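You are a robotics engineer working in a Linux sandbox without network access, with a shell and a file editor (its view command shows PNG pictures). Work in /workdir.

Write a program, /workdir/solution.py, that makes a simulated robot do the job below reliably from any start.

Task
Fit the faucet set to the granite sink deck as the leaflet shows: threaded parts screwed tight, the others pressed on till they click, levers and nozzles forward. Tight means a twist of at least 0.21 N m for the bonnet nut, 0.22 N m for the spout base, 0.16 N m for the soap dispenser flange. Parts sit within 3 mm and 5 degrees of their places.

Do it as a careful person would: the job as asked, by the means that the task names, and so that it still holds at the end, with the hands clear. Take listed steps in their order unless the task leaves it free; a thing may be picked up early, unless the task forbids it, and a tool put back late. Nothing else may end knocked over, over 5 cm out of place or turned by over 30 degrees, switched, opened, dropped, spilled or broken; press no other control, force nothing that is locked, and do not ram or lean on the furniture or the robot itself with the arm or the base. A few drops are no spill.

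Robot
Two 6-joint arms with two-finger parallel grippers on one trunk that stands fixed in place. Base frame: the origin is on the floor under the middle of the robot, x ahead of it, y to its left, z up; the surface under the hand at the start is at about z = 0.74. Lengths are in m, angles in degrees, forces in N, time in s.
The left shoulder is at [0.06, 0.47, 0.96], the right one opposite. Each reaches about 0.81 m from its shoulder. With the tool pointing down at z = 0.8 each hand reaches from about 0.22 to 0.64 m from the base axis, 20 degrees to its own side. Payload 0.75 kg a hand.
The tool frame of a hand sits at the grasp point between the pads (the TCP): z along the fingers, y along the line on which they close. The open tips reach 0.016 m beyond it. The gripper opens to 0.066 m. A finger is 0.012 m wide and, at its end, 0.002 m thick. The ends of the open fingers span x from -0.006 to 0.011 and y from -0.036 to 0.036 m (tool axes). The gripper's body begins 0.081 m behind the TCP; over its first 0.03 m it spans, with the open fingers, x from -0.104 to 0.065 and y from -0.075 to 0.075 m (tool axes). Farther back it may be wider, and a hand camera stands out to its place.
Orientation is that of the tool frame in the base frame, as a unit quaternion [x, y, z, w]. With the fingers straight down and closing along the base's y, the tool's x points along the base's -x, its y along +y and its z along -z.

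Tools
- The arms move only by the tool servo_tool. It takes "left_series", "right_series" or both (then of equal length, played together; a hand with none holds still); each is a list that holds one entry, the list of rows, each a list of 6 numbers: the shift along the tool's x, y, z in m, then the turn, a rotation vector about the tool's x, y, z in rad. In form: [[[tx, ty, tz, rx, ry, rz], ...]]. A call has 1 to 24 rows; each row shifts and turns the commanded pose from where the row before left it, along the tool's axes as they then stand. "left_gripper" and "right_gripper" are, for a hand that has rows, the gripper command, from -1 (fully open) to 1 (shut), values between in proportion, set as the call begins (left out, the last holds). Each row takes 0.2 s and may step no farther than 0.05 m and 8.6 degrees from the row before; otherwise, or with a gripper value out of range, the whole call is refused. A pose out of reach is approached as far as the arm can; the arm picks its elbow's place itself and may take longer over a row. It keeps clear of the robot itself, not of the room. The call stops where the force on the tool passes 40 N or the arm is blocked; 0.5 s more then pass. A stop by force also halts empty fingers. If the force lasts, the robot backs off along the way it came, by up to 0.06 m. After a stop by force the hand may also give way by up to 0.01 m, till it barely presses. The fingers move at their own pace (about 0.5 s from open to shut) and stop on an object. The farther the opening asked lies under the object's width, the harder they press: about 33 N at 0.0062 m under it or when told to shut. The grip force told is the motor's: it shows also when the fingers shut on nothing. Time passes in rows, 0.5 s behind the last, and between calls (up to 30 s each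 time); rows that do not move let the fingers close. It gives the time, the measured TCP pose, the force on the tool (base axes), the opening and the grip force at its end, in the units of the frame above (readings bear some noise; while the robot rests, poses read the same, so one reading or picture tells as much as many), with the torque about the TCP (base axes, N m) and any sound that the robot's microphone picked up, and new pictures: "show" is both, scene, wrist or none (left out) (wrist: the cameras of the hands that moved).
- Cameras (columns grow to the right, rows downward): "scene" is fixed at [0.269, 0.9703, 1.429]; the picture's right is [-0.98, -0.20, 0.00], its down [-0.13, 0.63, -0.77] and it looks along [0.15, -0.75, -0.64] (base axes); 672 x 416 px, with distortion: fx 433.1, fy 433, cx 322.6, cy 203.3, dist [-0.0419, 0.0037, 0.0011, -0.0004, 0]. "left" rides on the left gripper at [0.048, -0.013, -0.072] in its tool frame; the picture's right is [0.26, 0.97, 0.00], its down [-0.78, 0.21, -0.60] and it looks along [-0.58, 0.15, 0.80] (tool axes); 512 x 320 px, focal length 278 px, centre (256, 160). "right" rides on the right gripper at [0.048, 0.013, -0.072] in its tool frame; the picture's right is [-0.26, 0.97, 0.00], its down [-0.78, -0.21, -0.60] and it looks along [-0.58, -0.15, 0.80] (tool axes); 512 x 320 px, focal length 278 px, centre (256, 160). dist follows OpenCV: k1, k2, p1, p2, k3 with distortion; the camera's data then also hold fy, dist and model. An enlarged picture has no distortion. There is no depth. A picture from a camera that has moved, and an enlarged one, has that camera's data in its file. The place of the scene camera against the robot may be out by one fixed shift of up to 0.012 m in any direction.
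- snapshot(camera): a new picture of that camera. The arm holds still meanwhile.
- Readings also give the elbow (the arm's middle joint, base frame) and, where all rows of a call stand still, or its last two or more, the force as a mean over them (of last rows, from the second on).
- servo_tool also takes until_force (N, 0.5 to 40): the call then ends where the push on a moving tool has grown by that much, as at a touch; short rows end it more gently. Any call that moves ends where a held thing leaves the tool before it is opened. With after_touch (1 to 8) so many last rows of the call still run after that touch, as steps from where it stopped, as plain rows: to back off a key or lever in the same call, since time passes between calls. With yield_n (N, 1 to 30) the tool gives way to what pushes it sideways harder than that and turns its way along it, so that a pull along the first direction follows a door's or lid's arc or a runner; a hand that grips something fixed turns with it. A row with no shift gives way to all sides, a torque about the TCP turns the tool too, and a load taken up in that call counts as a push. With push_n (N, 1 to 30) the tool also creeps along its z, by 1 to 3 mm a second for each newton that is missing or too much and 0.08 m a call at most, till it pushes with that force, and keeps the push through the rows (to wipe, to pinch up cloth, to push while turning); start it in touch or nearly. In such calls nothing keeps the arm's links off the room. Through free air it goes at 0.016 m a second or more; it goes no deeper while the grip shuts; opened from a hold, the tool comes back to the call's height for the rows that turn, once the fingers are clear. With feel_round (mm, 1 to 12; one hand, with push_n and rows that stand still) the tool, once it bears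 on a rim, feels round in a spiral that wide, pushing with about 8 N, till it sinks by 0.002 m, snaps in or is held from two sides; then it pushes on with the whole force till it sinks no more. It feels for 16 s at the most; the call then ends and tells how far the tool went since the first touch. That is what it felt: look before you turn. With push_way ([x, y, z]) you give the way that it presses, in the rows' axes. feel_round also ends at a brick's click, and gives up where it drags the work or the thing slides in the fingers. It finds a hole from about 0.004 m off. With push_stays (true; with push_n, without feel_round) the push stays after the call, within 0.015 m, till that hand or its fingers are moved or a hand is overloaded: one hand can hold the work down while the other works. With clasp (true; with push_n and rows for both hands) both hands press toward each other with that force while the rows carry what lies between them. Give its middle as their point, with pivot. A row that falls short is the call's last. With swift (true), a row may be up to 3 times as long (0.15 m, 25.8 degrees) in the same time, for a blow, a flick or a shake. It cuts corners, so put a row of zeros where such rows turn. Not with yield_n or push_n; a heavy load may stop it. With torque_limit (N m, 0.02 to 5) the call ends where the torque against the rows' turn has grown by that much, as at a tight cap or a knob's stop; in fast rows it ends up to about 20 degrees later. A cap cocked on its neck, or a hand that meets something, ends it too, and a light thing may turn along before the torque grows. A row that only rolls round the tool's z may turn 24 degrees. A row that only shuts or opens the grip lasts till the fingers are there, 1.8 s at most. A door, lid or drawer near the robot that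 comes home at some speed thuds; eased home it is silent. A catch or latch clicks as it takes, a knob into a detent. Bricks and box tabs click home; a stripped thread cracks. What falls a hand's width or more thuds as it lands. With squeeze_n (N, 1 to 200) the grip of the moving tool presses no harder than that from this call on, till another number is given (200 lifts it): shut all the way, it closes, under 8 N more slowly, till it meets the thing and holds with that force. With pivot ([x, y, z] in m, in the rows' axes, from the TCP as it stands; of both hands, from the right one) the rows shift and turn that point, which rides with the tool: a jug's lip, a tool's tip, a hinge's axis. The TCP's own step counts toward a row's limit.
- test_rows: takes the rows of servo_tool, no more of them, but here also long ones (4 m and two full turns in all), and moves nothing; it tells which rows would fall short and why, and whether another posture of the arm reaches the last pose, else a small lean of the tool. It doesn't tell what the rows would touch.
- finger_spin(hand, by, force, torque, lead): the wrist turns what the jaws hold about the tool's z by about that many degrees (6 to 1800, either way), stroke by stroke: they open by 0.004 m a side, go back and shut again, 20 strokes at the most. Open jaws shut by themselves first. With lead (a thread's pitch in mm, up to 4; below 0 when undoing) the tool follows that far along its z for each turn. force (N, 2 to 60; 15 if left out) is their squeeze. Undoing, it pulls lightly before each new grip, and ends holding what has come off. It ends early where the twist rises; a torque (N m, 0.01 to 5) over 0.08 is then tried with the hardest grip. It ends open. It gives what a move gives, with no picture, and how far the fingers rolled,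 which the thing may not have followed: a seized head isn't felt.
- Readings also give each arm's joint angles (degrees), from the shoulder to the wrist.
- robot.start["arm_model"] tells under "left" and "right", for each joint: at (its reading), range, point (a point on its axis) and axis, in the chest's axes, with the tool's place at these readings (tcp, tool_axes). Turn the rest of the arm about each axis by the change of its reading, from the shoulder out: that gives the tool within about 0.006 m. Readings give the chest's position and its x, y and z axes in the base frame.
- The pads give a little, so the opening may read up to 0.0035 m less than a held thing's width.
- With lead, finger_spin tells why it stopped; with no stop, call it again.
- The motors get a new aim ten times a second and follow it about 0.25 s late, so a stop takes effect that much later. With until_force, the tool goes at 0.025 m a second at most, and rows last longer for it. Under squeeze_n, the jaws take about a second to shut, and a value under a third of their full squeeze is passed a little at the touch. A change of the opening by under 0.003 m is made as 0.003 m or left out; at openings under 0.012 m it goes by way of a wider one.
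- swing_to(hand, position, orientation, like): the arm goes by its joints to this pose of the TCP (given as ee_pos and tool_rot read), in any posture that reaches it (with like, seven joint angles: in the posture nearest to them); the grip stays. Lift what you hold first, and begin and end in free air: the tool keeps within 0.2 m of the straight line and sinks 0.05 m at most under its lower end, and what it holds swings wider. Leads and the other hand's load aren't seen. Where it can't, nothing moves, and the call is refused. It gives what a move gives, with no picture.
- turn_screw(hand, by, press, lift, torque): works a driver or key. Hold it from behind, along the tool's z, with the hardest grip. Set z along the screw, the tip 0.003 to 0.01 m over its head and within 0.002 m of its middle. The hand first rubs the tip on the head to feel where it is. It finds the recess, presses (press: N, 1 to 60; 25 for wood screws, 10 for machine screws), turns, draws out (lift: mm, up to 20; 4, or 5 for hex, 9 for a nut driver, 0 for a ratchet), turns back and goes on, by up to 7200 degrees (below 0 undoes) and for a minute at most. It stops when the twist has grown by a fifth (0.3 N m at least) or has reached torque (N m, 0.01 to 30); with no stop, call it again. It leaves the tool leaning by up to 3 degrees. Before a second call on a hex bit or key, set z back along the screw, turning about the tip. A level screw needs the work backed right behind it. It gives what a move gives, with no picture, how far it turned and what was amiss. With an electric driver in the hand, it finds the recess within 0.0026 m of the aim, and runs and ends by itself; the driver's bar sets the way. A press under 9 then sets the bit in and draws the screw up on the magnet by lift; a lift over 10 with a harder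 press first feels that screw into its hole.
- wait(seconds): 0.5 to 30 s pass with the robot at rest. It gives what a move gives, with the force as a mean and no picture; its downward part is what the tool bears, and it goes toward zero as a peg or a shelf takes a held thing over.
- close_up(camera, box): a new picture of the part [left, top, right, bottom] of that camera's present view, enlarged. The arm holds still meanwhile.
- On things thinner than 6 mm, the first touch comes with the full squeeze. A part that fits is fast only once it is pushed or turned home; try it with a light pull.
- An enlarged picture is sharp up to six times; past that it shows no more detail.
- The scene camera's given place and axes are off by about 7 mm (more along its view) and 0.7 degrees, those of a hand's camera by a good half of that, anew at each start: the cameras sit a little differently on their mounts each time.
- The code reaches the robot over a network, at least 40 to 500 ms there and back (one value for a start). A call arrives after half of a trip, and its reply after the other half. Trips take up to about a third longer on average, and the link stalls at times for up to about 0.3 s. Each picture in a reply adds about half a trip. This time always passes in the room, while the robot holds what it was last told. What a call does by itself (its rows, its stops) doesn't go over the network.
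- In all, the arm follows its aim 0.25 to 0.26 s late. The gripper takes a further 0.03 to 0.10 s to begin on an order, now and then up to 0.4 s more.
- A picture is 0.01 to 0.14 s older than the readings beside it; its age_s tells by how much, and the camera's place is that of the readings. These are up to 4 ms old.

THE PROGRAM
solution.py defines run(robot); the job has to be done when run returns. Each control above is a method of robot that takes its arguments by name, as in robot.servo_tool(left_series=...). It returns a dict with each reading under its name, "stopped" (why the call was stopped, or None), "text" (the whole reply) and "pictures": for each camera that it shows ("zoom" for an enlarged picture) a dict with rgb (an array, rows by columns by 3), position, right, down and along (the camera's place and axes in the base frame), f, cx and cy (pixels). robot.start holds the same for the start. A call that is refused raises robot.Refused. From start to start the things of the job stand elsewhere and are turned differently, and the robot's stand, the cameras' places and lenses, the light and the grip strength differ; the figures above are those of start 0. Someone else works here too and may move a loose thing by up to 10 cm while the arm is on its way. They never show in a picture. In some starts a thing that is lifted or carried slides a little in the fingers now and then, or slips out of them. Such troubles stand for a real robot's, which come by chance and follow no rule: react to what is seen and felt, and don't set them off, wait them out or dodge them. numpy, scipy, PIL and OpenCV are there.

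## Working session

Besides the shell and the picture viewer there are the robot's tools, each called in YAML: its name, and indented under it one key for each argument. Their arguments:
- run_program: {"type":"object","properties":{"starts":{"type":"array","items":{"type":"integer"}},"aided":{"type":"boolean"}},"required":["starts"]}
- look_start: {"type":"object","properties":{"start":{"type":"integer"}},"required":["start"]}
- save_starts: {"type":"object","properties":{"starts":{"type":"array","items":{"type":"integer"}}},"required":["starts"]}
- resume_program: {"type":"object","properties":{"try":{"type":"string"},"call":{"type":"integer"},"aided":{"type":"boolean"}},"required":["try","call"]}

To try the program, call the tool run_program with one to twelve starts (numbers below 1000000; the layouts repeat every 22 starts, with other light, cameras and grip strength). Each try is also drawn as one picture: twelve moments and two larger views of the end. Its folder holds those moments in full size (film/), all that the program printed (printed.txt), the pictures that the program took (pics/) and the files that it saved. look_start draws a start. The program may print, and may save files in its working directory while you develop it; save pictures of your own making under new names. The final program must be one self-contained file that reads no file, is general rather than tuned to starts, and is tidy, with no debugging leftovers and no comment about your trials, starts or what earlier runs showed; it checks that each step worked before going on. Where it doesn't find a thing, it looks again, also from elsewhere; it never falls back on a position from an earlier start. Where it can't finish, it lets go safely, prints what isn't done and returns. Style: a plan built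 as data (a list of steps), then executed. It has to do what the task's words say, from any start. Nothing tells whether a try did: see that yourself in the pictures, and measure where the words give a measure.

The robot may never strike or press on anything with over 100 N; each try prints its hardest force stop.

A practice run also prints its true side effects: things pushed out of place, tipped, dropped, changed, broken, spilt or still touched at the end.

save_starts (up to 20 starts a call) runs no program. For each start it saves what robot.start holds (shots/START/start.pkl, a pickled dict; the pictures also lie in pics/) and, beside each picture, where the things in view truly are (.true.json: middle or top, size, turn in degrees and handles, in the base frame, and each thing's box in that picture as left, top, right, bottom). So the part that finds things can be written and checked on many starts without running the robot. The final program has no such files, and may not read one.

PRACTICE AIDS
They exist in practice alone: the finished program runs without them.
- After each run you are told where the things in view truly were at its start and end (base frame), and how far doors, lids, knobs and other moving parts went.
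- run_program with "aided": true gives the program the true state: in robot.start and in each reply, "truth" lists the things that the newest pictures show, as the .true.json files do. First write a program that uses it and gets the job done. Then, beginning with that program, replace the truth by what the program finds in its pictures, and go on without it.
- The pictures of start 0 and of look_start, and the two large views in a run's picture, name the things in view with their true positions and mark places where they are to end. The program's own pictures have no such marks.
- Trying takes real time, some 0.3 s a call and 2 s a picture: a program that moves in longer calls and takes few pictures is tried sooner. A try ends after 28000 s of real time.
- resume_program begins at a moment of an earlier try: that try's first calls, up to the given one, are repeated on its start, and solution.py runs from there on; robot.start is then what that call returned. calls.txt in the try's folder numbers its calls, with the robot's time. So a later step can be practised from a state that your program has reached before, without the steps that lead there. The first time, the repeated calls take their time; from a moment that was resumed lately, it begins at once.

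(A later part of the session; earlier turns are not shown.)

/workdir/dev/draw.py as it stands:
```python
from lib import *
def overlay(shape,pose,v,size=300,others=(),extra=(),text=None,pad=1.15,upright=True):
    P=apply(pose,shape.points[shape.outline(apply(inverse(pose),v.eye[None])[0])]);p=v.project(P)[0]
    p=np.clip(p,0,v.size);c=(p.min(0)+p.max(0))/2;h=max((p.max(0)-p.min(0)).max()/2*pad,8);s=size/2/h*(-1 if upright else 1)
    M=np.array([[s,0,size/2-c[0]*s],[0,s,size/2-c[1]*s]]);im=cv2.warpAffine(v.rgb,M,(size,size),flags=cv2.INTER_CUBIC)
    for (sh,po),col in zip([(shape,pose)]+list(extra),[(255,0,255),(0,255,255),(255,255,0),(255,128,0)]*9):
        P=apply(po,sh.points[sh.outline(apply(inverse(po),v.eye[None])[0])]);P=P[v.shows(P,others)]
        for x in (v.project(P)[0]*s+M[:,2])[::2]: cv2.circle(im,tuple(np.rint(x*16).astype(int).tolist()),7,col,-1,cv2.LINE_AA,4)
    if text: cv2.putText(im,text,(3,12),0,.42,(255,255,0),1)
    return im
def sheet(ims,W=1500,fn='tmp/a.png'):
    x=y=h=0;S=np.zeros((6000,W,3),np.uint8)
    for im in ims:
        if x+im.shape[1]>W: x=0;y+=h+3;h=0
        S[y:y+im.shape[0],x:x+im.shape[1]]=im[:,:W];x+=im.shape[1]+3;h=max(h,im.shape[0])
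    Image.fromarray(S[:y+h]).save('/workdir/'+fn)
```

```bash
cd /workdir && cat src/50_grasp.py
```

```text
# ---------------------------------------------------------------- grasps

SPINS = np.arange(0, 360, 5) * DEG
PITCHES = np.arange(-175, 181, 5) * DEG
PADS = shift(3 * MM, 0, 9 * MM)


@dataclass(frozen=True)
class Grip:
    """A round or hexagonal stretch of a part's axis that the fingers may close on (mm, degrees).

    Only a firm grip serves to fasten the part. On a soft part the fingers shut no farther than a given gap.
    The stretch may also lie on a nozzle that sticks out at some height.
    """
    low: float
    high: float
    width: float
    opening: float = 0.0
    sides: int = 0
    cost: float = 0.0
    shut: float = 0.0
    depth: float = 9.0
    steepest: float = 62.0
    firm: bool = True
    nozzle: float = 0.0

    @property
    def frame(self):
        return shift(z=self.nozzle * MM) @ turn(1, math.pi / 2 * bool(self.nozzle))

    @property
    def gap(self):
        return min((self.opening or self.width + 16) * MM, GRIP_OPEN)

    def poses(self):
        """Tool poses in the part's frame, by spin about the stretch and pitch from its top."""
        length, pitch = self.high - self.low, PITCHES
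        pad_z = 16.5 - np.minimum(min(length / 2, self.depth), max(self.depth, 9) - 3 * np.sin(pitch) ** 2)
        pad_x = 3 + np.clip(2 * np.sin(2 * pitch), -1, 1) * max(0, 5 - length / 3)
        corners = (16.5 - pad_z) * -np.cos(pitch) - (np.array([[-2], [8]]) - pad_x) * np.sin(pitch)
        middle = (self.low + self.high) / 2
        height = np.where(np.cos(pitch) > 0, np.maximum(middle, self.low - corners.min(0)), np.minimum(middle, self.high - corners.max(0)))
        return self.frame @ turn(2, SPINS)[:, None] @ shift(z=height * MM) @ hand_down(0, pitch) @ shift(-pad_x * MM, 0, -pad_z * MM)


GRIPS = {
    "gasket": [Grip(-depth, 3 + depth, 52, 66, cost=cost, shut=46.5) for depth, cost in ((4.5, 0), (2, 1.5), (0, 3))],
    "cartridge": [Grip(27, 36, 12.6, 30)],
    "spout base": [Grip(14, 34, 36)],
    "nut": [Grip(2.5, 15, 32, sides=6), Grip(2.5, 15, 36, 48, cost=2, firm=False)],
    "escutcheon": [Grip(10, 29, 45.5)],
    "lever": [Grip(14, 30, 27), Grip(20, 30, 27, cost=0.3), Grip(28, 42, 10.5, 22, cost=12, depth=5, firm=False, nozzle=21)],
    "button": [Grip(10, 17, 22, 36)],
    "cap": [Grip(2.5, 15, 35.4), Grip(10, 16, 35.4, 45, cost=2, depth=3.5, firm=False)],
    "cover": [Grip(27, 51, 42.5, 58)],
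    "flange": [Grip(9, 22, 31)],
    "holder": [Grip(23, 40, 32), Grip(33, 40, 31, 41, cost=2, depth=3.5, firm=False)],
    "pump": [Grip(53.5, 61, 22, 32), Grip(63, 78, 7, 17, cost=0.3, depth=5), Grip(30, 50, 12, 22, cost=0.3),
             Grip(53.5, 61, 22, 31, cost=1.5, depth=3), Grip(30, 50, 12, 21, cost=1.5, depth=2.7)],
    "pump head": [Grip(3, 20, 23), Grip(14, 21, 23, 33, cost=2, depth=3.5, firm=False),
                  Grip(18, 36, 6.8, 18, cost=2, firm=False, nozzle=18), Grip(18, 30, 6.8, 18, cost=12, depth=4, firm=False, nozzle=18)],
    "sprayer": [Grip(34, 58, 24), Grip(60, 80, 25.5, cost=0.1), Grip(88, 106, 26.8, cost=0.2),
                Grip(34, 58, 24, 31, cost=1.5), Grip(10, 28, 20, 28, cost=2, firm=False)],
    "spout": [Grip(low, low + 20, 20, 38, cost=low / 100, depth=12, steepest=82) for low in (52, 72, 92, 112)],
    "air gap body": [Grip(12, 32, 30)],
    "soap stud": [Grip(4, 15, 20)],
}
# The top faces that the fingertips can press on: inner and outer radius, and height (mm).
TOPS = {"gasket": (14, 26, 3), "lever": (4.5, 12, 32), "button": (0, 10, 18.5), "cap": (0, 16, 16), "cover": (0, 16, 57.5),
        "holder": (11.7, 15.4, 40), "pump head": (0, 10, 22)}
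KEYED = ("lever", "pump head", "sprayer", "spout")
# The parts whose weight matters (N), with their centres of gravity (mm).
WEIGHTS = {"spout": (5.0, (37, 0, 125))}
# The torques that the shoulder can lift against, and that a part can put on the pads without turning (N m).
SHOULDER_TORQUE, PAD_TORQUE = 12.4, 0.09

# How a part can rest on the table: the lean of its axis and its roll about it (degrees), and how unusual that is.
STANDING, UPSIDE_DOWN = (0, 0, 0), (180, 0, 1)
RESTS = {
    "gasket": [STANDING],
    "cartridge": [STANDING, (79.6, 0, 1)],
    "spout base": [STANDING, (105, 0, 1), UPSIDE_DOWN],
    "nut": [STANDING, (90, 0, 1), UPSIDE_DOWN],
    "escutcheon": [STANDING, (97, 0, 1), UPSIDE_DOWN],
    "lever": [STANDING, (93.5, 82.5, 1), (93.5, -82.5, 1), (174, 0, 1)],
    "button": [STANDING, (45, 0, 1), UPSIDE_DOWN],
    "cap": [STANDING, (90, 0, 1), UPSIDE_DOWN],
    "cover": [STANDING, (90, 0, 0)],
    "flange": [STANDING, (107, 0, 1), UPSIDE_DOWN],
    "holder": [STANDING, (105, 0, 1), (56, 0, 1), UPSIDE_DOWN],
    "pump": [(81, 0, 0)],
    "pump head": [STANDING, (90, 81, 1), (90, -81, 1), UPSIDE_DOWN],
    "sprayer": [(89, 90, 0), (89, -90, 0)],
    "spout": [(91, 90, 1), (91, -90, 1)],
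}


def family(kind):
    """The kind without its colour."""
    return kind.split(" ", 1)[1] if kind.startswith(("red ", "blue ", "hot ", "cold ")) else kind


class Grasps:
    """All the ways to hold one kind of part, as arrays by grip, spin and pitch."""

    def __init__(self, kind, shape, hand):
        self.hand, self.grips, self.keyed = hand, GRIPS[family(kind)], family(kind) in KEYED
        self.round = not self.keyed and not self.grips[0].sides
        self.poses = np.array([grip.poses() for grip in self.grips])
        self.rests = rest_poses(kind, shape)
        self.weight, self.balance = WEIGHTS.get(kind, (0.0, None))
        self.costs = np.zeros(self.poses.shape[:3])
        self.flimsy = np.reshape([0 if grip.firm else np.inf for grip in self.grips], (-1, 1, 1))
        for grip, poses, costs in zip(self.grips, self.poses, self.costs):
            costs += grip.cost
            if kind == "spout":
                costs += np.where(np.abs(np.cos(SPINS)) < 0.6, (np.cos(SPINS) / 0.3) ** 2, np.inf)[:, None]
            if grip.sides:
                costs[np.abs(wrap(SPINS - math.pi / 2, 2 * math.pi / grip.sides)) > DEG] = np.inf
            points = np.vstack([hand.points(gap) - [0, 0, back] for gap in ((grip.width + 7) * MM, grip.gap) for back in (0, 15 * MM)])
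            room = self.room(shape, shape.solid, poses if self.keyed else poses[:1], points, np.tile(np.array([0.5, 0.5, 6])[hand.margins], 4))
            costs += np.where(room < 0, np.inf, 0)
            if self.keyed:
                places = apply(inverse(grip.frame), (np.moveaxis(np.indices(shape.solid.shape), 0, -1) - 1) * shape.cell + shape.low)
                outlying = shape.solid & (np.linalg.norm(places[..., :2], axis=-1) >= (grip.width / 2 + 2.5) * MM)
                room = self.room(shape, outlying, poses, hand.points(grip.width * MM), 0)
                costs += np.where(room < 1.5, np.inf, np.maximum(4 - room, 0) / 1.5)

    @staticmethod
    def room(shape, solid, poses, points, needed):
        """By how many mm more than needed the points of the hand clear, at each pose, some cells of a shape."""
        room = ndimage.distance_transform_edt(~np.pad(solid, 14)) * shape.cell / MM
        cells = (np.clip(shape.cells(apply(row, points)) + 14, 0, np.array(room.shape) - 1) for row in poses)
        return np.array([(room[tuple(np.moveaxis(row, -1, 0))] - needed).min(-1) for row in cells])

    def strain(self, arm, pose, grasps):
        """By how much the shoulder and the pads are overtaxed when the part is lifted from a pose (N m)."""
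        tools, middle = pose @ grasps, (pose @ shift(*np.multiply(self.balance, MM)))[:3, 3]
        on_pads = (np.cross(middle - (tools @ PADS)[..., :3, 3], self.weight * UP) * tools[..., :3, 1]).sum(-1)
        return arm.loads(arm.solve(tools), (5, middle, self.weight))[1] - SHOULDER_TORQUE, np.abs(on_pads) - PAD_TORQUE

    def rate(self, arm, pose, relief, budget=np.inf, any_spin=False):
        """Cost of each grasp for a part at this pose: infinite where the arm can't take and lift it within the budget."""
        costs = self.costs.min(1, keepdims=True) + 0 * self.poses[..., 0, 0] if any_spin else self.costs.copy()
        costs[-self.poses[..., :3, 2] @ pose[2, :3] < math.cos(self.grips[0].steepest * DEG)] = np.inf
        index = costs < budget
        costs[index] += posture_costs(arm, pose @ self.poses[index])
        if self.weight:
            index = costs < budget
            costs[index] += [5, 100] @ np.maximum(self.strain(arm, pose, self.poses[index]), 0)
        for k, grip in enumerate(self.grips):
            for gap, dip in ((grip.gap, 3.5 * MM), (grip.width * MM, 0.5 * MM)):
                for index in np.array_split(np.argwhere((costs < budget)[k]), 6):
                    points = apply(pose @ self.poses[(k, *index.T)], self.hand.points(gap))
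                    costs[(k, *index.T)] += relief.crowding(points, self.hand.margins, dip) / 2
        return np.where(costs < budget, costs, np.inf)

    def shared(self, costs):
        """A round part may be turned in the hand at no cost, so any spin counts for all."""
        return costs if self.keyed else np.broadcast_to(costs.min(1, keepdims=True), costs.shape)


def posture_costs(arm, tools):
    """Infinite where the arm can't stand at the tool pose, just above it and just behind it; else low for an easy posture."""
    behind = tools @ shift(z=-0.035)
    q, above = arm.solve(tools), arm.solve(shift(z=0.05) @ tools)
    back, camera = arm.solve(behind, q), (behind @ [0.058, 0, -0.08, 1])[..., [0, 2]]
    fine = (arm.comfortable(q) & arm.comfortable(above) & arm.reaches(back) & (np.abs(q[..., 3] - above[..., 3]) < 40 * DEG)
            & (tools[..., 0, 3] - arm.hand * tools[..., 0, 2] > 0.16) & (camera > np.add(BODY, 0.018)).any(-1))
    bend, kink = np.minimum(q[..., 2], above[..., 2]) - arm.crank, np.minimum(np.abs(q[..., 4]), np.abs(above[..., 4]))
    cost = (((tools[..., 2, 0] + 0.35) / 0.6) ** 2 + (tools[..., 2, 1] / 0.5) ** 2 + (22 * DEG / bend) ** 3 + (27 * DEG / kink) ** 3
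            + (q[..., 1] / (67 * DEG)) ** 20 + (back[..., 2] / (152 * DEG)) ** 30 + (q[..., 3] / (100 * DEG)) ** 4 + (q[..., 5] / (140 * DEG)) ** 4)
    return np.where(fine, cost, np.inf)


def rest_poses(kind, shape):
    """The poses in which a part lies on the plane z = 0 with its middle over the origin, each with how unusual it is."""
    poses = []
    for lean, roll, oddness in RESTS.get(family(kind), ()):
        pose = turn(1, lean * DEG) @ turn(2, roll * DEG)
        middle = apply(pose, shape.middle[None])[0]
        poses.append((shift(-middle[0], -middle[1], -apply(pose, shape.points)[:, 2].min()) @ pose, oddness))
    return poses
```

```bash
cd /workdir && cat src/80_fitter.py
```

```text
# ---------------------------------------------------------------- fitting parts to the deck

TWIST_FRICTION = 0.1


class Fitter(Surveyor):
    """Sets parts into their seats, fastens them and checks them."""

    def follow_deck(self, views, point, others=()):
        """Corrects the place of the deck and of all on it by views of a point's surroundings; returns the correction."""
        error, score = locate(self.scene.assembly(), np.eye(4), views, (2, 2, 1.2, 0.15, 0.15, 0.4), shift(*point), others)
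        if 0 < score < FOUND:
            raise Lost("the deck is not where it was")
        moved = shift(*apply(error, point[None])[0]) @ turn(2, heading(error)) @ shift(*-point)
        self.scene.move_deck(moved)
        return moved

    def seated(self, step, thing):
        """The pose of a part in its seat, turned as it is now."""
        home = self.home(step)
        return home @ turn(2, heading(inverse(home) @ thing.pose))

    def in_line(self, step, pose):
        """Whether a part at this pose is on its station, and so straight that a push can bring it home."""
        offset = np.linalg.norm((pose - self.home(step))[:2, 3])
        return offset < 4 * MM and angle_between(pose[:3, 2], UP) < (16 if step.ring else 5) * DEG

    def headroom(self, step):
        """Height over its seat from which a part is clear of all that stands at its station."""
        home = self.home(step)
        return max(apply(thing.pose, thing.shape.surface)[:, 2].max() for thing in self.scene.things
                   if not thing.loose and np.linalg.norm((thing.pose - home)[:2, 3]) < 0.01) - home[2, 3]

    def attainable(self, goal, leans=(0,)):
        """A goal so spun and leaned that the hand gets there with the load as it now lies, if it doesn't as it is."""
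        arm, hand = self.arm, self.scene.hand
        if self.router.grasps(self.load).keyed or arm.reaches(arm.solve(shift(z=[0, 0.03]) @ goal @ inverse(self.hold))).all():
            return goal
        spins, leans = (grid.ravel() for grid in np.meshgrid(wrap(SPINS), np.multiply(leans, DEG)))
        tools = goal @ turn(2, spins) @ inverse(self.hold) @ about(shift(*self.hold[:3, 3]), turn(1, leans))
        costs = self.scene.relief(self.load, 0.33).crowding(apply(tools, hand.points(self.grip.gap)), hand.margins)
        costs += np.sqrt(posture_costs(arm, tools)) + np.abs(spins) + (leans / (3 * DEG)) ** 2
        if np.isinf(costs.min()):
            raise Failed(f"the station is out of reach with the {self.load.kind} as it lies")
        return tools[costs.argmin()] @ self.hold

    def line_up(self, step, goal):
        """Brings the load near its seat, and returns the goal as seen from there."""
        arm, mouth = self.arm, shift(z=self.headroom(step)) @ goal
        rim = apply(mouth, lathe((14, -8), (14, 0), (7, 0), sides=12)[0].reshape(-1, 3))
        self.travel(self.lookout(self.places_near(mouth @ inverse(self.hold), (20, 35, 50, 65)), rim, margin=1), show="wrist")
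        view = arm.view()
        self.measure_hold()
        return self.follow_deck([view, view.enlarged(rim)], mouth[:3, 3], [(self.load.shape, view.tool @ self.hold)]) @ goal

    def enter(self, step, seat):
        """Feels for the mouth of the seat with light touches, and returns the tool's seated pose as felt, or None."""
        arm, top, entry = self.arm, self.headroom(step), (step.entry - step.seat) * MM
        stops = np.r_[top + 0.018, np.linspace(top + 0.01, entry + 0.004, 2 + int((top - entry) / 0.008))]
        spots = np.stack(np.meshgrid(*[np.linspace(-5, 5, 21) * MM] * 2), -1)
        chance, spot = np.exp(-0.5 * (spots ** 2).sum(-1) / (1.3 * MM) ** 2), np.zeros(2)
        self.reach(shift(z=stops[0]) @ seat)
        for _ in range(5):
            aim, arm.trim = shift(*spot) @ seat, arm.trim * [1, 1, 0]
            for height in stops:
                arm.glide(shift(z=height) @ aim, step=0.006)
                if height < stops[0] and (arm.pose - arm.target)[2, 3] > 6 * MM:
                    break
                arm.learn_trim((0.7, 0.7, 0.5))
            tried = (arm.pose - seat)[:2, 3]
            if self.press(aim, 8, step.inside - 1.2 * MM) < step.inside:
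                return shift(*(arm.pose - seat)[:2, 3]) @ seat
            chance *= 1 - 0.85 * np.exp(-(((spots - tried) ** 2).sum(-1) / (1.3 * MM) ** 2) ** 2)
            spot = spots.reshape(-1, 2)[ndimage.gaussian_filter(chance, 2).argmax()]
            arm.push = 0
            arm.glide(shift(z=top + 0.024) @ aim)
        return None

    @contextlib.contextmanager
    def watching(self, goal):
        """Turns the camera of the idle hand on a place for a while."""
        idle = self.arms[self.arm is self.arms[0]]
        parked, post = idle.goal, shift(0.34, 0.36 * idle.side, 1.06)
        idle.journey(idle.legs([idle.solve(post @ hand_down(math.atan2(*(goal - post)[1::-1, 3]), 25 * DEG))]))
        try:
            yield
        finally:
            idle.journey(idle.legs([parked]))

    def sight_load(self, point):
        """Finds where the load is against the deck near a point, from both hands, and so decides between rival holds."""
        arm, load, views = self.arm, self.load, []
        for watcher in self.arms:
            arm.note(watcher.call([STILL], show="wrist"))
            pose = arm.pose @ self.squash @ self.hold
            view = watcher.view().enlarged(np.vstack([apply(pose, load.shape.sparse), point + np.array([[1, 1, -1], [-1, -1, -1]]) * 0.026]))
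            error, score = locate(self.scene.assembly(), np.eye(4), [view], (2, 2, 2, 0.1, 0.1, 0.1), shift(*point), [(load.shape, pose)])
            views += [view.within(error @ arm.pose)] * bool(score > FOUND)
        spread = (1.5, 1.5, 1.5, 2, 2, 0.1 if self.router.grasps(load).round else 2.5)
        others = [(shape, inverse(arm.pose) @ pose) for shape, pose in self.scene.around(point, load)]
        fits = [self.match_hold(hold, views, spread, hold @ shift(*load.shape.middle), others) for hold in [self.hold] + self.rival_holds]
        hold, score = max(fits, key=lambda fit: fit[1] + 0.02 * (fit is fits[0]))
        if score > 0.6 * FOUND:
            self.hold, self.rival_holds = hold, []

    def hover(self, goal, heights):
        """Brings the load down over a goal, with stops at which the aim is corrected."""
        self.reach(shift(z=heights[0]) @ goal @ inverse(self.hold))
        for height in heights:
            self.arm.glide(shift(z=height) @ goal @ inverse(self.hold), step=0.006)
            self.arm.learn_trim((0.6, 0.6, 0.5))

    def lower(self, goal, depth):
        """Lets the load down over a goal in small steps, to a depth below it or until it is held up; returns how far it leans."""
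        arm, tool = self.arm, goal @ inverse(self.hold)
        for height in np.arange((arm.target - tool)[2, 3], -depth - 6 * MM, -1.5 * MM)[1:]:
            arm.glide(shift(z=height) @ tool)
            arm.learn_trim((0.6, 0.6, 0))
            if (arm.pose - tool)[2, 3] < -depth:
                break
        self.measure_hold()
        return (arm.pose @ self.hold)[:2, 2]

    def slip_on(self, step, goal):
        """Lowers a ring over its stud. Where it lands on the rim it tips in the fingers, which tells where to aim next."""
        arm, ring, aside = self.arm, self.load, np.zeros(2)
        with self.watching(goal):
            goal = shift(z=step.slides * MM) @ self.line_up(step, shift(z=-step.slides * MM) @ goal)
            for _ in range(5):
                mouth = shift(*aside, (step.entry - step.slides) * MM) @ self.attainable(goal, range(-16, 17, 2))
                self.hover(mouth, [20 * MM, 13 * MM])
                self.sight_load(mouth[:3, 3])
                lean = self.lower(mouth, 3.5 * MM) - mouth[:2, 2]
                if np.linalg.norm(lean) < 4 * DEG and (arm.pose @ self.hold - mouth)[2, 3] < -2 * MM:
                    break
                aside = 0.6 * aside - 1.2 * MM * lean / max(np.linalg.norm(lean), 4 * DEG)
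                arm.glide(shift(z=0.026) @ arm.target, step=0.006)
            else:
                raise Failed(f"the {ring.kind} does not go on")
            arm.glide(shift(z=(step.slides - step.entry + 3.5) * MM) @ arm.target, step=0.002)
            self.let_go()
        ring.pose = self.home(step)
        return True

    def face(self, goal):
        """Turns the load about its axis until it points as the goal does; returns the turn."""
        arm, turned = self.arm, np.eye(4)
        for _ in range(3):
            self.measure_hold()
            pose = arm.pose @ self.hold
            error = heading(inverse(pose) @ goal)
            if abs(error) < 1.2 * DEG:
                break
            fix = about(shift(*pose[:3, 3]), turn(2, error))
            arm.glide(fix @ arm.target, step=0.003, show="wrist")
            turned = fix @ turned
        return turned

    def press(self, seat, force, depth=-1):
        """Pushes straight down until the tool is below the depth or sinks no more; returns its height over the seat.

        What the tool stays behind its command is asked of the joints as a force, so that the push does not slant.
        """
        arm = self.arm
        now, trim, clicks = arm.pose[2, 3] - seat[2, 3], arm.trim, arm.clicks
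        height = min(arm.target[2, 3] - seat[2, 3] - arm.push * arm.give, now)
        for _ in range(40):
            before, limit = now, now - 0.003 - force * arm.give
            height = max(height - 0.004 - min(arm.push, 4) * arm.give, limit)
            level = max(height, now - 0.003)
            arm.learn_trim((0.55, 0.55, 0))
            arm.push = (level - height) / arm.give + 0.1
            arm.glide(shift(z=level) @ seat, step=0.003)
            now = arm.pose[2, 3] - seat[2, 3]
            if arm.cut_short or arm.clicks > clicks or now < depth or height == limit and before - now < 0.4 * MM:
                break
        arm.trim = trim
        self.feel_load()
        return now

    def pull_off(self):
        """Pulls the load straight up until its catch lets go."""
        arm, start = self.arm, self.arm.target
        for arm.push in range(-4, -37, -4):
            arm.glide(shift(z=0.003) @ start, step=0.003)
            if arm.cut_short or (arm.pose - start)[2, 3] > 0.008:
                break
        arm.push = 0

    def stroke(self, pose, caution):
        """The least and the greatest angle by which the hand can go round a part at this pose."""
        arm, hand, relief = self.arm, self.scene.hand, self.scene.relief(self.load, caution)
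        angles = np.arange(-130, 131, 5) * DEG
        tools = pose @ turn(2, angles) @ inverse(self.hold)
        q = arm.solve(tools, arm.goal)
        free = arm.comfortable(q) & np.isfinite(relief.crowding(apply(tools, hand.points(self.grip.gap)), hand.margins))
        smooth = np.abs(np.diff(q, axis=0)).max(1) < 16 * DEG
        low = high = len(angles) // 2
        while high - low < 24:
            ways = [(abs(q[new, 5]), new) for new, link in ((low - 1, low - 1), (high + 1, high))
                    if 0 <= new < len(angles) and free[new] and smooth[link]]
            if not ways:
                break
            low, high = min(low, min(ways)[1]), max(high, min(ways)[1])
        return angles[low], angles[high]

    def screw(self, step, seat):
        """Turns the load home stroke by stroke, then tightens it in small steps; returns the twist reached."""
        arm = self.arm
        self.press(seat, 3)
        arm.ease()
        pose = shift(z=2 * MM) @ seat @ self.hold
        low, high = self.stroke(pose, 1)
        if high - low < 59 * DEG:
            low, high = self.stroke(pose, 0.33)
        period = 2 * math.pi / self.grip.sides if self.grip.sides else 5 * DEG

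        def go_round(start, end, height=0.0, pace=7.5 * DEG, **options):
            angles = np.linspace(start, end, int(abs(end - start) / pace) + 2)[1:]
            arm.play(arm.through(shift(z=height) @ pose @ turn(2, angles) @ inverse(self.hold)), **options)

        def regrip(start, end):
            arm.fingers(self.grip.gap)
            if not arm.aim_known:
                arm.swing(arm.solve(pose @ turn(2, start) @ inverse(self.hold), arm.goal))
            go_round(start, end)
            arm.learn_trim((0.5, 0.5, 0.5))
            arm.fingers(0)
            return end

        angle, turned, twists = 0.0, 0.0, None
        for _ in range(260 if high - low > 14 * DEG else 0):
            if turned > 5.5 * 2 * math.pi:
                break
            if angle < low + DEG or not arm.aim_known:
                flats = angle + (high - angle + DEG) // period * period
                angle = regrip(angle, flats if flats > low + DEG else high)
            elif twists is None:
                go_round(angle, low, -1.5 * MM, 6 * DEG, rest=0, torque_limit=0.15)
                reached = heading(inverse(pose) @ arm.pose @ self.hold) if arm.cut_short else low
                angle, turned, twists = reached, turned + max(angle - reached, 5 * DEG), [] if arm.cut_short else None
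            else:
                go_round(angle, angle - 3 * DEG, -MM, rest=1)
                angle, twists = angle - 3 * DEG, twists + [arm.torque[2] - TWIST_FRICTION]
                if twists[-1] > 1.7 * step.twist or len(twists) > 12 and max(twists) > 1.15 * step.twist:
                    return max(twists)
                if len(twists) > 12:
                    twists = None
        raise Failed("the thread does not take")

    def fasten(self, step, seat):
        """Screws or presses the load home; returns whether it was felt or heard to get fast."""
        if step.twist:
            return self.screw(step, seat) >= step.twist
        if self.arm.clicks < 1 or not step.clicks:
            self.press(seat, step.push, -12 * MM)
        self.arm.ease()
        return self.arm.clicks > 0 or not step.clicks

    def would_stay(self, step, goal):
        """Whether a load that has not clicked stands in its seat, and has not just slid in the fingers on the rim."""
        arm, mouth = self.arm, shift(z=self.headroom(step)) @ goal
        self.rival_holds += [inverse(arm.pose) @ shift(z=(level - step.seat) * MM) @ goal for level in (step.entry, step.slides)]
        with self.watching(mouth):
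            self.sight_load(mouth[:3, 3])
        pose = arm.pose @ self.hold
        return self.in_line(step, pose) and -4 * MM < (pose - goal)[2, 3] < step.inside + 0.5 * MM

    def insert(self, step, goal):
        """Sets the load into its seat, fastens it and lets go of it; returns whether it got fast."""
        arm = self.arm
        arm.clicks = 0
        for attempt in range(4):
            goal = self.line_up(step, self.attainable(goal))
            mouth, watched = shift(z=self.headroom(step)) @ goal, bool(step.watched or self.rival_holds or attempt)
            if watched:
                self.hover(mouth, [20 * MM])
                with self.watching(mouth):
                    self.sight_load(mouth[:3, 3])
            seat = self.enter(step, goal @ inverse(self.hold))
            if seat is None:
                continue
            fast = self.fasten(step, self.face(goal) @ seat if family(step.part) in KEYED and not watched else seat)
            if fast or not step.clicks or self.would_stay(step, goal):
                self.let_go()
                return fast
            arm.glide(shift(z=(mouth - arm.pose @ self.hold)[2, 3] + 0.024) @ arm.target, step=0.006)
        raise Failed(f"the {step.part} does not go in")

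    def fasten_again(self, step, thing):
        """Presses on the top of a part that is not home yet, or else takes hold of it anew."""
        if family(step.part) not in TOPS:
            move = self.router.regrasp(thing, bool(step.twist))
            self.aim_at(thing, move)
            self.grab(thing, move)
            fast = self.fasten(step, shift(z=(self.home(step) - thing.pose)[2, 3]) @ self.arm.target)
            self.let_go()
            return fast or not step.twist
        top = apply(thing.pose, thing.shape.surface)[:, 2].max() - thing.shape.high[2] - self.home(step)[2, 3]
        thing.pose = self.seated(step, thing)
        move = self.router.push_on(thing)
        self.use(move.arm)
        arm = self.arm
        self.follow_deck([self.look_at(thing, shift(z=top) @ thing.pose @ move.grasp)], thing.middle, [(thing.shape, shift(z=top) @ thing.pose)])
        seat = self.seated(step, thing) @ move.grasp
        arm.set_gap(move.grip.gap)
        self.travel(shift(z=top + 0.03) @ seat)
        arm.approach(shift(z=top + 2 * MM) @ seat, -UP)
        self.press(seat, step.push, -6 * MM)
        arm.ease()
        arm.glide(shift(z=top + 0.03) @ seat)
        return True

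    def straighten(self, step, thing, beyond):
        """Turns a part in its seat towards the front, and beyond by an angle that the fingers' give takes up."""
        move = self.router.next_turn(thing, self.home(step) @ turn(2, beyond))
        if self.aim_at(thing, move):
            self.grab(thing, move)
            arm, start, angle = self.arm, self.arm.target, heading(inverse(thing.pose) @ move.pose)
            angles = np.linspace(0, angle, int(abs(angle) / (4 * DEG)) + 3)[1:]
            arm.play(arm.through(about(thing.pose, turn(2, angles)) @ start), show="wrist")
            self.face(move.pose)
            self.let_go()

    def inspect(self, step, thing, tool):
        """Finds the pose of a part on its station, if it can from near a tool pose."""
        view = self.look_at(thing, tool)
        self.follow_deck([view], thing.pose[:3, 3], [(thing.shape, thing.pose)])
        expected = self.seated(step, thing)
        details = corners(thing.shape) if thing.shape.radius < 0.08 else np.array(list(itertools.product((-0.02, 0.02), (-0.02, 0.02), (0, 0.06))))
        views, others = [view, view.enlarged(apply(expected, details))], self.scene.around(thing.middle, thing)
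        spread = (0.4, 0.4, 3, 0.7, 0.7, 1 if self.router.grasps(thing).round else 10)
        pose, score = locate(thing.shape, expected, views, spread, expected, others)
        if step.ring:
            cocked = shift(z=18 * MM) @ expected
            hooked = locate(thing.shape, cocked, views, (1.3, 1.3, 2, 16, 16, 0.1), cocked, others, tries=8)
            pose, score = max((pose, score), hooked, key=lambda fit: fit[1])
        if score < FOUND * (1 + step.ring) or (pose - expected)[2, 3] < -4 * MM:
            raise Lost(f"the {step.part} is not on its station")
        thing.pose = pose

    def check(self, step, thing):
        """Looks at a part on its station, and returns its height over its seat and its turn from forward."""
        try:
            self.inspect(step, thing, self.arm.target)
        except Lost:
            self.inspect(step, thing, None)
        home = self.home(step)
        return (thing.pose - home)[2, 3], heading(inverse(home) @ thing.pose) if family(step.part) in KEYED else 0.0
```

```bash
cd /workdir && cat src/70_work.py
```

```text
# ---------------------------------------------------------------- handling parts

LIFTS = np.array([25, 50, 90, 140, 200, 260]) * MM
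FOUND = 0.25


def corners(shape):
    return np.array(list(itertools.product(*zip(shape.low, shape.high))))


class Handler:
    """Moves one arm at a time, takes parts and lets go of them."""

    def __init__(self, robot):
        self.arms = [Arm(robot, "left"), Arm(robot, "right")]
        self.scene = Scene()
        self.router = Router(self.scene, self.arms)
        self.random = np.random.default_rng(0)
        self.arm = None
        self.load = self.hold = self.grip = None
        self.rival_holds, self.second_looks = [], 0

    # -- getting about

    def use(self, arm):
        if self.arm is not arm:
            self.park()
        self.arm = arm

    def park(self):
        self.travel(shift(0.22, 0.55 * self.arm.side, 1.12) @ hand_down(0, 0))

    def clear(self, path, relief, margin=3):
        """Whether the hand and its load keep clear of all things along a path of joint vectors."""
        points = self.scene.hand.points(self.arm.gap)
        if self.load:
            points = np.vstack([points, apply(self.hold, self.load.shape.sparse)])
        else:
            points = np.vstack([points, self.scene.hand.points((1 - self.arm.grip) / 2 * GRIP_OPEN)[:-len(self.scene.hand.body)]])
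        points = apply(self.arm.chain(path)[-1], points)
        return (points[..., 2].min() > relief.table + relief.margins[margin] and points[..., 0].min() > 0.02
                and not relief.touches(points, margin).any())

    def column(self, q, relief):
        """Joint vectors that lift the hand from q stage by stage, drawn in or out as far as the reach and the load demand."""
        arm, stages, drawn = self.arm, [q], 0.0
        tool = arm.chain(q)[-1]
        inward = unit((arm.shoulder - tool[:3, 3]) * [1, 1, 0])
        for lift in LIFTS:
            draws = drawn + 0.015 * bool(arm.burden) + np.array(sorted(np.arange(-0.06, 0.1, 0.005), key=abs))
            options = arm.solve(shift(*(lift * UP + draws[:, None] * inward).T) @ tool, stages[-1])
            fine = np.flatnonzero(arm.reaches(options))
            if not len(fine) or self.clear(stages[-1][None], relief, 1) and not self.clear(np.linspace(stages[-1], options[fine[0]], 4), relief, 0):
                break
            stages, drawn = stages + [options[fine[0]]], draws[fine[0]]
        return stages

    def levelled(self, path):
        """A path with the wrist so changed that the load leans no more than it has to, as far as the wrist can."""
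        arm = self.arm
        tools = arm.chain(path)[-1]
        axes = (tools @ self.hold)[:, :3, 2]
        wanted = unit(np.linspace(axes[0], axes[-1], len(path)))
        turns = unit(np.cross(axes, wanted)) * np.arccos(np.clip((axes * wanted).sum(1, keepdims=True), -1, 1))
        wrists = shift(*(tools @ shift(z=-arm.hand))[:, :3, 3].T)
        for share in (1, 0.75, 0.5, 0.25):
            level = arm.solve(about(wrists, from_step(np.hstack([0 * turns, share * turns]))) @ tools, path)
            if arm.reaches(level)[1:-1].all() and np.abs(np.diff(level, axis=0)).max() < 25 * DEG:
                return level
        return path

    def way_to(self, start, end, relief):
        """Via points that go up from the start, across and down to the end; None if there are none."""
        ups, downs = self.column(start, relief), self.column(end, relief)
        for i, j in sorted(itertools.product(range(len(ups)), range(len(downs))), key=sum):
            near = np.abs(ups[i] - downs[j]).max() < 15 * DEG
            across, careful = np.linspace(ups[i], downs[j], 8 if near else 30), self.arm.burden and not near
            across = self.levelled(across) if careful else across
            if self.clear(across, relief, 2 if near else 3):
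                return (ups[1:i + 1] + ups[i:i + 1] * (i > 0) + list(across[1:-1] if careful else [])
                        + downs[j:j + 1] * (j > 0) + downs[j::-1])
        return None

    def travel(self, tool, **options):
        arm, relief = self.arm, self.scene.relief(self.load)
        end = arm.solve(tool)
        if np.isnan(end).any():
            raise Failed("out of reach")
        if not arm.aim_known:
            arm.swing(arm.goal)
        vias = self.way_to(arm.goal, end, relief)
        if vias is None:
            home = arm.solve(shift(0.3, 0.25 * arm.side, 1.1) @ hand_down(-0.5 * arm.side, 0.2))
            halves = self.way_to(arm.goal, home, relief), self.way_to(home, end, relief)
            if None in halves:
                raise Failed("no free way")
            vias = halves[0] + halves[1]
        arm.trim = np.zeros(3)
        arm.journey(arm.legs(vias), **options)
        self.feel_load()
        if arm.cut_short:
            raise Lost("the arm was stopped on its way")

    def reach(self, tool):
        """Goes up and round to a tool pose nearby if something stands in the straight way to it."""
        arm = self.arm
        if not self.clear(np.linspace(arm.goal, arm.solve(tool, arm.goal), 12), self.scene.relief(self.load), 1):
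            self.travel(tool)

    def standoff(self, tool):
        """The tool pose drawn back along the fingers until the hand is clear of all things, as far as the arm can."""
        arm, relief = self.arm, self.scene.relief()
        backs = tool @ shift(z=-np.array([0.025, 0.035, 0.05, 0.065, 0.08, 0.11]))
        for margin, (back, q) in itertools.product((2, 1, 0), zip(backs, arm.solve(backs, arm.solve(tool)))):
            if arm.reaches(q) and self.clear(q[None], relief, margin):
                return back
        return backs[1]

    def back_off(self):
        with contextlib.suppress(Failed):
            self.arm.glide(self.standoff(self.arm.target), step=0.008)

    # -- looking

    @staticmethod
    def places_near(tool, rises):
        """Tool poses above and behind the given one, and how far off each is."""
        back = unit(tool[:3, 0] * [1, 1, 0])
        offsets = np.array(list(itertools.product(range(-45, 130, 15), range(-30, 35, 15), rises))) * MM
        offsets = offsets @ [back, np.cross(UP, back), UP]
        return list(zip(shift(*offsets.T) @ tool, 4 * np.linalg.norm(offsets, axis=1)))

    def cameras(self, arm, yaws, tilts):
        """Tool poses at the origin, and for each the place of the camera and its free line of sight."""
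        tools = hand_down(yaws * DEG, tilts * DEG) @ turn(0, self.random.uniform(-15, 15, len(yaws)) * DEG)
        cameras = tools @ inverse(arm.sample.tool) @ arm.sample.pose
        return tools, cameras[:, :3, 3], unit(cameras[:, :3, 2] - 0.15 * cameras[:, :3, 1])

    def places_round(self, thing):
        """Tool poses of any orientation that look obliquely at a thing, and how awkward each is."""
        arm, count = self.arm, 900
        tools, eyes, sights = self.cameras(arm, self.random.uniform(-180, 180, count), self.random.uniform(-75, 35, count))
        farther = self.random.uniform(0, 0.1, count)
        tools = shift(*(thing.middle - eyes - (0.11 + 1.5 * thing.shape.radius + farther)[:, None] * sights).T) @ tools
        awkward = 0.5 + 1.5 * farther + 0.5 * np.abs(sights[:, 2] + 0.72)
        return list(zip(*(values[arm.comfortable(arm.solve(tools))] for values in (tools, awkward))))

    def lookout(self, places, points, blockers=(), margin=3):
        """Of (tool pose, cost), the free pose from which the camera best sees the points past the fingers and the load."""
        arm, relief = self.arm, self.scene.relief(self.load)
        view = arm.sample.with_gap(arm.gap if self.load else (1 - arm.grip) / 2 * GRIP_OPEN)
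        views = [view.within(view.tool @ inverse(tool)) for tool, _ in places]
        hopes = np.array([moved.shows(points).mean() - cost for moved, (_, cost) in zip(views, places)])
        options = []
        for index in np.argsort(-hopes):
            if options and (len(options) > 50 or hopes[index] < max(options, key=MERIT)[0]):
                break
            tool, cost = places[index]
            q = arm.solve(tool)
            if arm.comfortable(q) and self.clear(q[None], relief, margin):
                in_front = list(blockers) + ([(self.load.shape, tool @ self.hold)] if self.load else [])
                options.append((views[index].shows(points, in_front).mean() - cost, tool))
        if not options:
            raise Failed("no place to look from")
        return max(options, key=MERIT)[1]

    def look_at(self, thing, tool=None, steepness=0.0):
        """A view of the thing, from near a tool pose if that shows enough of it, and rather not flatter than a slope."""
        points, eye = apply(thing.pose, thing.shape.sparse), (inverse(self.arm.sample.tool) @ self.arm.sample.pose)[:, 3]
        places = self.places_round(thing) + (self.places_near(tool, (30, 50, 70, 100)) if tool is not None else [])
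        places = [(place, cost + 2 * max(steepness - unit((place @ eye)[:3] - thing.middle)[2], 0)) for place, cost in places]
        self.arm.set_gap(GRIP_OPEN)
        self.travel(self.lookout(places, points[::len(points) // 60 + 1], self.scene.around(thing.middle, thing)), show="wrist")
        return self.arm.view()

    def sight(self, thing, view):
        """Corrects the pose of a resting thing."""
        lean = 0.2 if thing.pose[2, 2] > 0.999 and thing.kind != "spout" else 1.5
        pose, score = locate(thing.shape, thing.pose, [view], (3.5, 3.5, 1.2, lean, lean, 5),
                             others=self.scene.around(thing.middle, thing))
        if score < FOUND:
            raise Lost(f"the {thing.kind} is not where it was")
        thing.pose = pose

    @property
    def squash(self):
        """How a soft load is narrowed between the fingers."""
        squashed = self.grip.shut and self.arm.gap < (self.grip.shut + 2.5) * MM
        return np.diag([1, self.arm.gap / (self.grip.width * MM) if squashed else 1, 1, 1])

    def match_hold(self, hold, views, spread, frame, others):
        """The hold near a given one that best matches views in the tool's frame, and its score."""
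        seen, score = locate(self.load.shape, self.squash @ hold, views, spread, frame, others)
        return seen @ inverse(self.squash @ hold) @ hold, score

    def measure_hold(self):
        """Finds how the load lies in the fingers. One camera can be misled, so a large slide is noted as doubtful."""
        self.feel_load()
        arm, load = self.arm, self.load
        view = arm.view().enlarged(apply(arm.pose @ self.hold, corners(load.shape)))
        others = [(shape, inverse(view.tool) @ pose) for shape, pose in self.scene.around(view.tool[:3, 3], load)]
        searches = [((1.2, 0.4, 1.2, 1, 1.5, 1), PADS), ((3.5, 0.4, 3.5, 1.5, 7, 2), PADS)]
        if not self.router.grasps(load).round:
            searches.append(((1, 1, 1, 1, 1, 9), self.hold @ shift(z=self.grip.low * MM)))
        (kept, score), *slides = [self.match_hold(self.hold, [view.within(view.tool)], *search, others) for search in searches]
        slid, rival = max(slides, key=operator.itemgetter(1))
        if 0 < max(score, rival) < FOUND:
            raise Failed(f"the {load.kind} lies badly in the fingers")
        if rival > score + 0.05:
            self.rival_holds += [kept, slid]
        self.hold = slid if rival > score + (0.05 if self.grip.shut else 0.09) else kept

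    def feel_load(self):
        """Makes sure of the load: a soft one by the force of the grip, any other by the gap."""
        if self.load and (self.arm.squeeze < 1 if self.grip.shut else self.arm.gap < max(self.grip.width - 8, 2) * MM):
            kind, self.load, self.arm.burden = self.load.kind, None, 0.0
            raise Lost(f"the {kind} is not in the fingers")

    # -- taking and letting go

    def aim_at(self, thing, move):
        """Looks at a thing from near the grasp; returns False if it has shifted so far that the move has to be planned anew."""
        self.use(move.arm)
        planned = thing.pose @ move.grasp
        self.sight(thing, self.look_at(thing, planned, 0.7 if abs(thing.pose[2, 2]) < 0.5 else 0.5))
        shifted = np.linalg.norm((thing.pose @ move.grasp - planned)[:3, 3]) > (5 + 3 * self.second_looks) * MM
        self.second_looks = self.second_looks + 1 if shifted else 0
        return not shifted

    def grab(self, thing, move):
        arm, tool = self.arm, thing.pose @ move.grasp
        arm.set_gap(move.grip.gap)
        self.travel(self.standoff(tool))
        if not arm.approach(tool, tool[:3, 2]):
            raise Lost(f"the fingers met something on their way to the {thing.kind}")
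        for gap in move.grip.shut + np.array([7, 3.5, 0]) if move.grip.shut else [0]:
            arm.fingers(gap * MM)
        self.load, self.hold, self.grip = thing, inverse(arm.pose) @ thing.pose, move.grip
        self.hold[1, 3], self.rival_holds, arm.clicks = inverse(move.grasp)[1, 3], [], 0
        self.feel_load()

    def lift(self):
        self.arm.burden = self.router.grasps(self.load).weight
        self.arm.glide(shift(z=0.048) @ self.arm.target, step=0.008, show="wrist")
        self.measure_hold()

    def let_go(self):
        arm = self.arm
        if self.load.loose:
            self.load.pose = arm.pose @ self.hold
        self.load, arm.burden = None, 0.0
        arm.fingers(self.grip.gap)
        if not arm.aim_known:
            arm.swing(arm.q)
        self.back_off()

    def set_down(self, pose):
        thing, tool = self.load, pose @ inverse(self.hold)
        self.travel(shift(z=0.03) @ tool)
        if not self.arm.approach(shift(z=-MM) @ tool, -UP):
            self.arm.ease()
        self.let_go()
        thing.pose = shift(*((thing.pose - pose)[:3, 3] * [1, 1, 0])) @ pose

    def pick_up(self, thing, move):
        """Takes and lifts a thing; returns False if the move has to be planned anew."""
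        if not self.aim_at(thing, move):
            return False
        self.grab(thing, move)
        self.lift()
        return True
```

```bash
cd /workdir && cat dev/staged.py && cat dev/build_logged.py && cat dev/build.py
```

```text
class Watch(J):
    """stereo for every part; first heading of the pump head and the spout is wrong"""
    once=set()
    def line_up(s,step,goal):
        g=super().line_up(step,goal);s.rival_holds.append(s.hold)
        if step.part in('pump head','spout') and step.part not in s.once: s.once.add(step.part);note('  STAGE turned');g=g@turn(2,8*DEG)
        return g
class Fool(J):
    """first entry of some parts is 6 mm off and taken for good; first press of others is too weak"""
    once=set()
    def enter(s,step,seat):
        if step.part in('pump head','spout','cap') and step.part not in s.once:
            s.once.add(step.part);note('  STAGE fooled');seat=shift(0,6*MM)@seat;s.reach(shift(z=s.headroom(step)+.018)@seat)
            s.arm.glide(shift(z=(step.entry-step.seat+3)*MM)@seat,step=.006);return seat
        return super().enter(step,seat)
    def fasten(s,step,seat):
        if step.part in('holder','blue button','cold lever','cover') and step.part not in s.once:
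            s.once.add(step.part);note('  STAGE weak');step=replace(step,push=1.5)
        return super().fasten(step,seat)
class Drop(J):
    """some parts are first dropped on their side or head"""
    once=set()
    def mount(s,step,thing,latched=False):
        leans={'cold lever':(80,70,60),'blue button':(120,110,100),'pump head':(120,110,100,90)}.get(step.part,())
        if step.part not in s.once:
            s.once.add(step.part);g=s.router.grasps(thing);rel=s.scene.relief(thing);taking={a:g.rate(a,thing.pose,rel) for a in s.arms}
            for lean in leans:
                M=[Move(HOPELESS,*[None]*5)]
                for spot,yaw,roll,a in itertools.product(s.router.spots(rel,.04)[:3],SPINS[::9],([90,-90] if 'lever' in step.part else [180,90,-90] if g.keyed else [0]),s.arms):
                    p=turn(2,yaw)@turn(1,lean*DEG)@turn(2,roll*DEG);p=shift(*spot,s.scene.table+.02-apply(p,thing.shape.sparse)[:,2].min())@p
                    M.append(s.router.best(g,a,taking[a],g.rate(a,p,rel,min(M).cost-g.shared(taking[a]),g.round),p,False))
                if min(M).cost<HOPELESS:
                    note('  STAGE drop',lean);s.aim_at(thing,min(M));s.grab(thing,min(M));s.lift();s.set_down(min(M).pose);raise Lost('staged')
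        return super().mount(step,thing,latched)
def staged(robot):
    for pos,cls,steps in (([0.3312,0.124,0.9932],Watch,range(20)),([0.2884,0.0324,1.0671],Fool,(0,1,3,4,6,8,10,12,13,14,15,16,17,19)),([0.3115,0.168,1.0622],Drop,(1,4,6,8,10,14,16,17))):
        if np.allclose(robot.start['left_ee_pos'],pos,atol=2e-4): return cls,[PLAN[i] for i in steps]
    return J,PLAN
def whole_survey(s,steps):
    if not hasattr(s,'skipped'): s.skipped=[p for p in PLAN if p not in steps]
    J.survey(s,list(steps)+s.skipped)
Fool.survey=Drop.survey=whole_survey
"""python3 dev/build_logged.py [cap] -> single-file solution.py with the logging harness appended"""
import glob,re,sys
src='\n\n'.join(open(f).read() for f in sorted(glob.glob('/workdir/src/*.py')))
base=open('/workdir/dev/base.py').read();log=base[base.index('class Log'):base.index('def load')]
draw=open('/workdir/dev/draw.py').read().replace('from lib import *','')
har=open('/workdir/dev/harness.py').read().replace('import lib\n','').replace('from lib import *\n','').replace('from draw import overlay,sheet\n','').replace('_locate=lib.locate','_locate=locate').replace('lib.locate=locate_;','')
full=open('/workdir/dev/full.py').read().replace('from harness import *','');full=full[:full.index('def which')]
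cap=sys.argv[1] if len(sys.argv)>1 else '4300'
open('/workdir/solution.py','w').write(src+'\nimport pickle,time,sys\nfrom PIL import Image\n'+log+draw+har+full+open('/workdir/dev/staged.py').read()+f'''
def run(robot):
    global TIME_LIMIT
    TIME_LIMIT=H.cap={cap}
    cls,plan=staged(robot);whole(cls(begin(robot),plan))
''')
"""python3 dev/build.py -> writes the clean solution.py"""
import glob
open('/workdir/solution.py','w').write('\n\n'.join(open(f).read() for f in sorted(glob.glob('/workdir/src/*.py'))))
```

```bash
cd /workdir && cat tmp/lv.py | head -40; OMP_NUM_THREADS=1 timeout 60 python3 tmp/lv.py 2>&1 | tail -50
```

```text
import sys;sys.path.insert(0,'/workdir/dev')
from harness import *
import re
for d in sorted(glob.glob('runs/042_start*')+glob.glob('runs/041_start*')):
    T=open(d+'/out.txt').read()
    for part in('hot lever','cold lever'):
        m=re.search(r'STEP \d+ '+part+r'(.*?)\n  check #\d+ h \S+ turn (\S+)',T,re.S)
        if not m: continue
        seg=m[1][m[1].rindex('  grab #'):];g=re.match(r'  grab #\d+ (\w) cost (\d+) grip \w+ lever (\S+) tilt (\d+)',seg)
        gaps=[float(x) for x in re.findall(r'gap (\S+)',seg) if float(x)<33];h=re.findall(r'lever 1.2 .*-> \[(.*?)\]',seg)
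        push=re.findall(r'push (\d+) heard: snap',seg)
        if abs(float(m[2]))>1.5 or gaps[0]>27.3 or part[0]=='h': print(d[14:],part[:3],g[1],'c',g[2],g[3],'T',g[4],'gap',gaps[0],gaps[-1],'hold',h[0],'push',push,'turn',m[2])
22 hot l c 2 14/9.0 T 35 gap 27.3 27.2 hold 16.4 -0.2 25.6 push ['19'] turn 0.4
26 hot l c 1 14/9.0 T 15 gap 27.2 27.2 hold 8.9 -0.6 30.2 push ['14'] turn -0.1
29 hot l c 2 14/9.0 T 35 gap 27.2 27.2 hold 17.7 0.2 26.6 push ['16'] turn 2.0
34 hot l c 2 14/9.0 T 20 gap 29.0 27.1 hold 11.1 -0.1 28.7 push ['14'] turn 14.6
41 hot l c 1 14/9.0 T 35 gap 29.0 27.2 hold 17.6 0.3 26.3 push ['26'] turn 16.0
20 hot l c 2 14/9.0 T 5 gap 27.2 27.2 hold 5.7 -0.5 31.0 push ['12'] turn -0.2
21 hot l c 2 20/9.0 T 20 gap 25.9 25.4 hold 17.3 -0.3 35.7 push ['8'] turn -2.7
21 col r c 2 20/9.0 T 25 gap 27.3 27.3 hold 17.0 -0.3 33.4 push ['9'] turn 2.1
25 hot l c 1 14/9.0 T 10 gap 27.2 27.2 hold 7.4 -0.1 30.0 push ['14'] turn -0.2
30 hot l c 1 14/9.0 T 15 gap 27.2 27.2 hold 7.8 -0.0 30.8 push ['14'] turn 0.1
32 hot l c 1 14/9.0 T 15 gap 27.3 27.3 hold 9.3 0.1 29.1 push ['13'] turn -0.1
32 col l c 1 14/9.0 T 35 gap 28.2 27.3 hold 16.1 0.1 27.2 push ['16'] turn 6.0
33 hot l c 1 14/9.0 T 10 gap 28.9 27.3 hold 6.9 -0.1 29.7 push ['18'] turn -13.3
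33 col l c 0 14/9.0 T 15 gap 29.1 29.0 hold 7.8 0.3 30.0 push ['9'] turn 0.7
37 hot l c 1 14/9.0 T 20 gap 27.3 27.3 hold 10.3 -0.2 28.6 push ['18'] turn 0.3
40 hot l c 1 14/9.0 T 15 gap 27.4 27.4 hold 8.6 0.5 30.7 push ['6'] turn -0.8
53 hot l c 3 20/9.0 T 15 gap 26.3 26.3 hold 11.1 -0.1 37.9 push ['11'] turn 0.5
56 hot l c 1 14/9.0 T 25 gap 28.9 27.4 hold 12.6 -0.3 29.2 push ['12'] turn -13.8
56 col r c 1 14/9.0 T 15 gap 27.4 27.0 hold 9.2 -0.4 31.1 push ['11'] turn -0.2
63 hot l c 1 14/9.0 T 35 gap 29.1 29.1 hold 16.6 -0.1 27.4 push ['19'] turn 0.8
```

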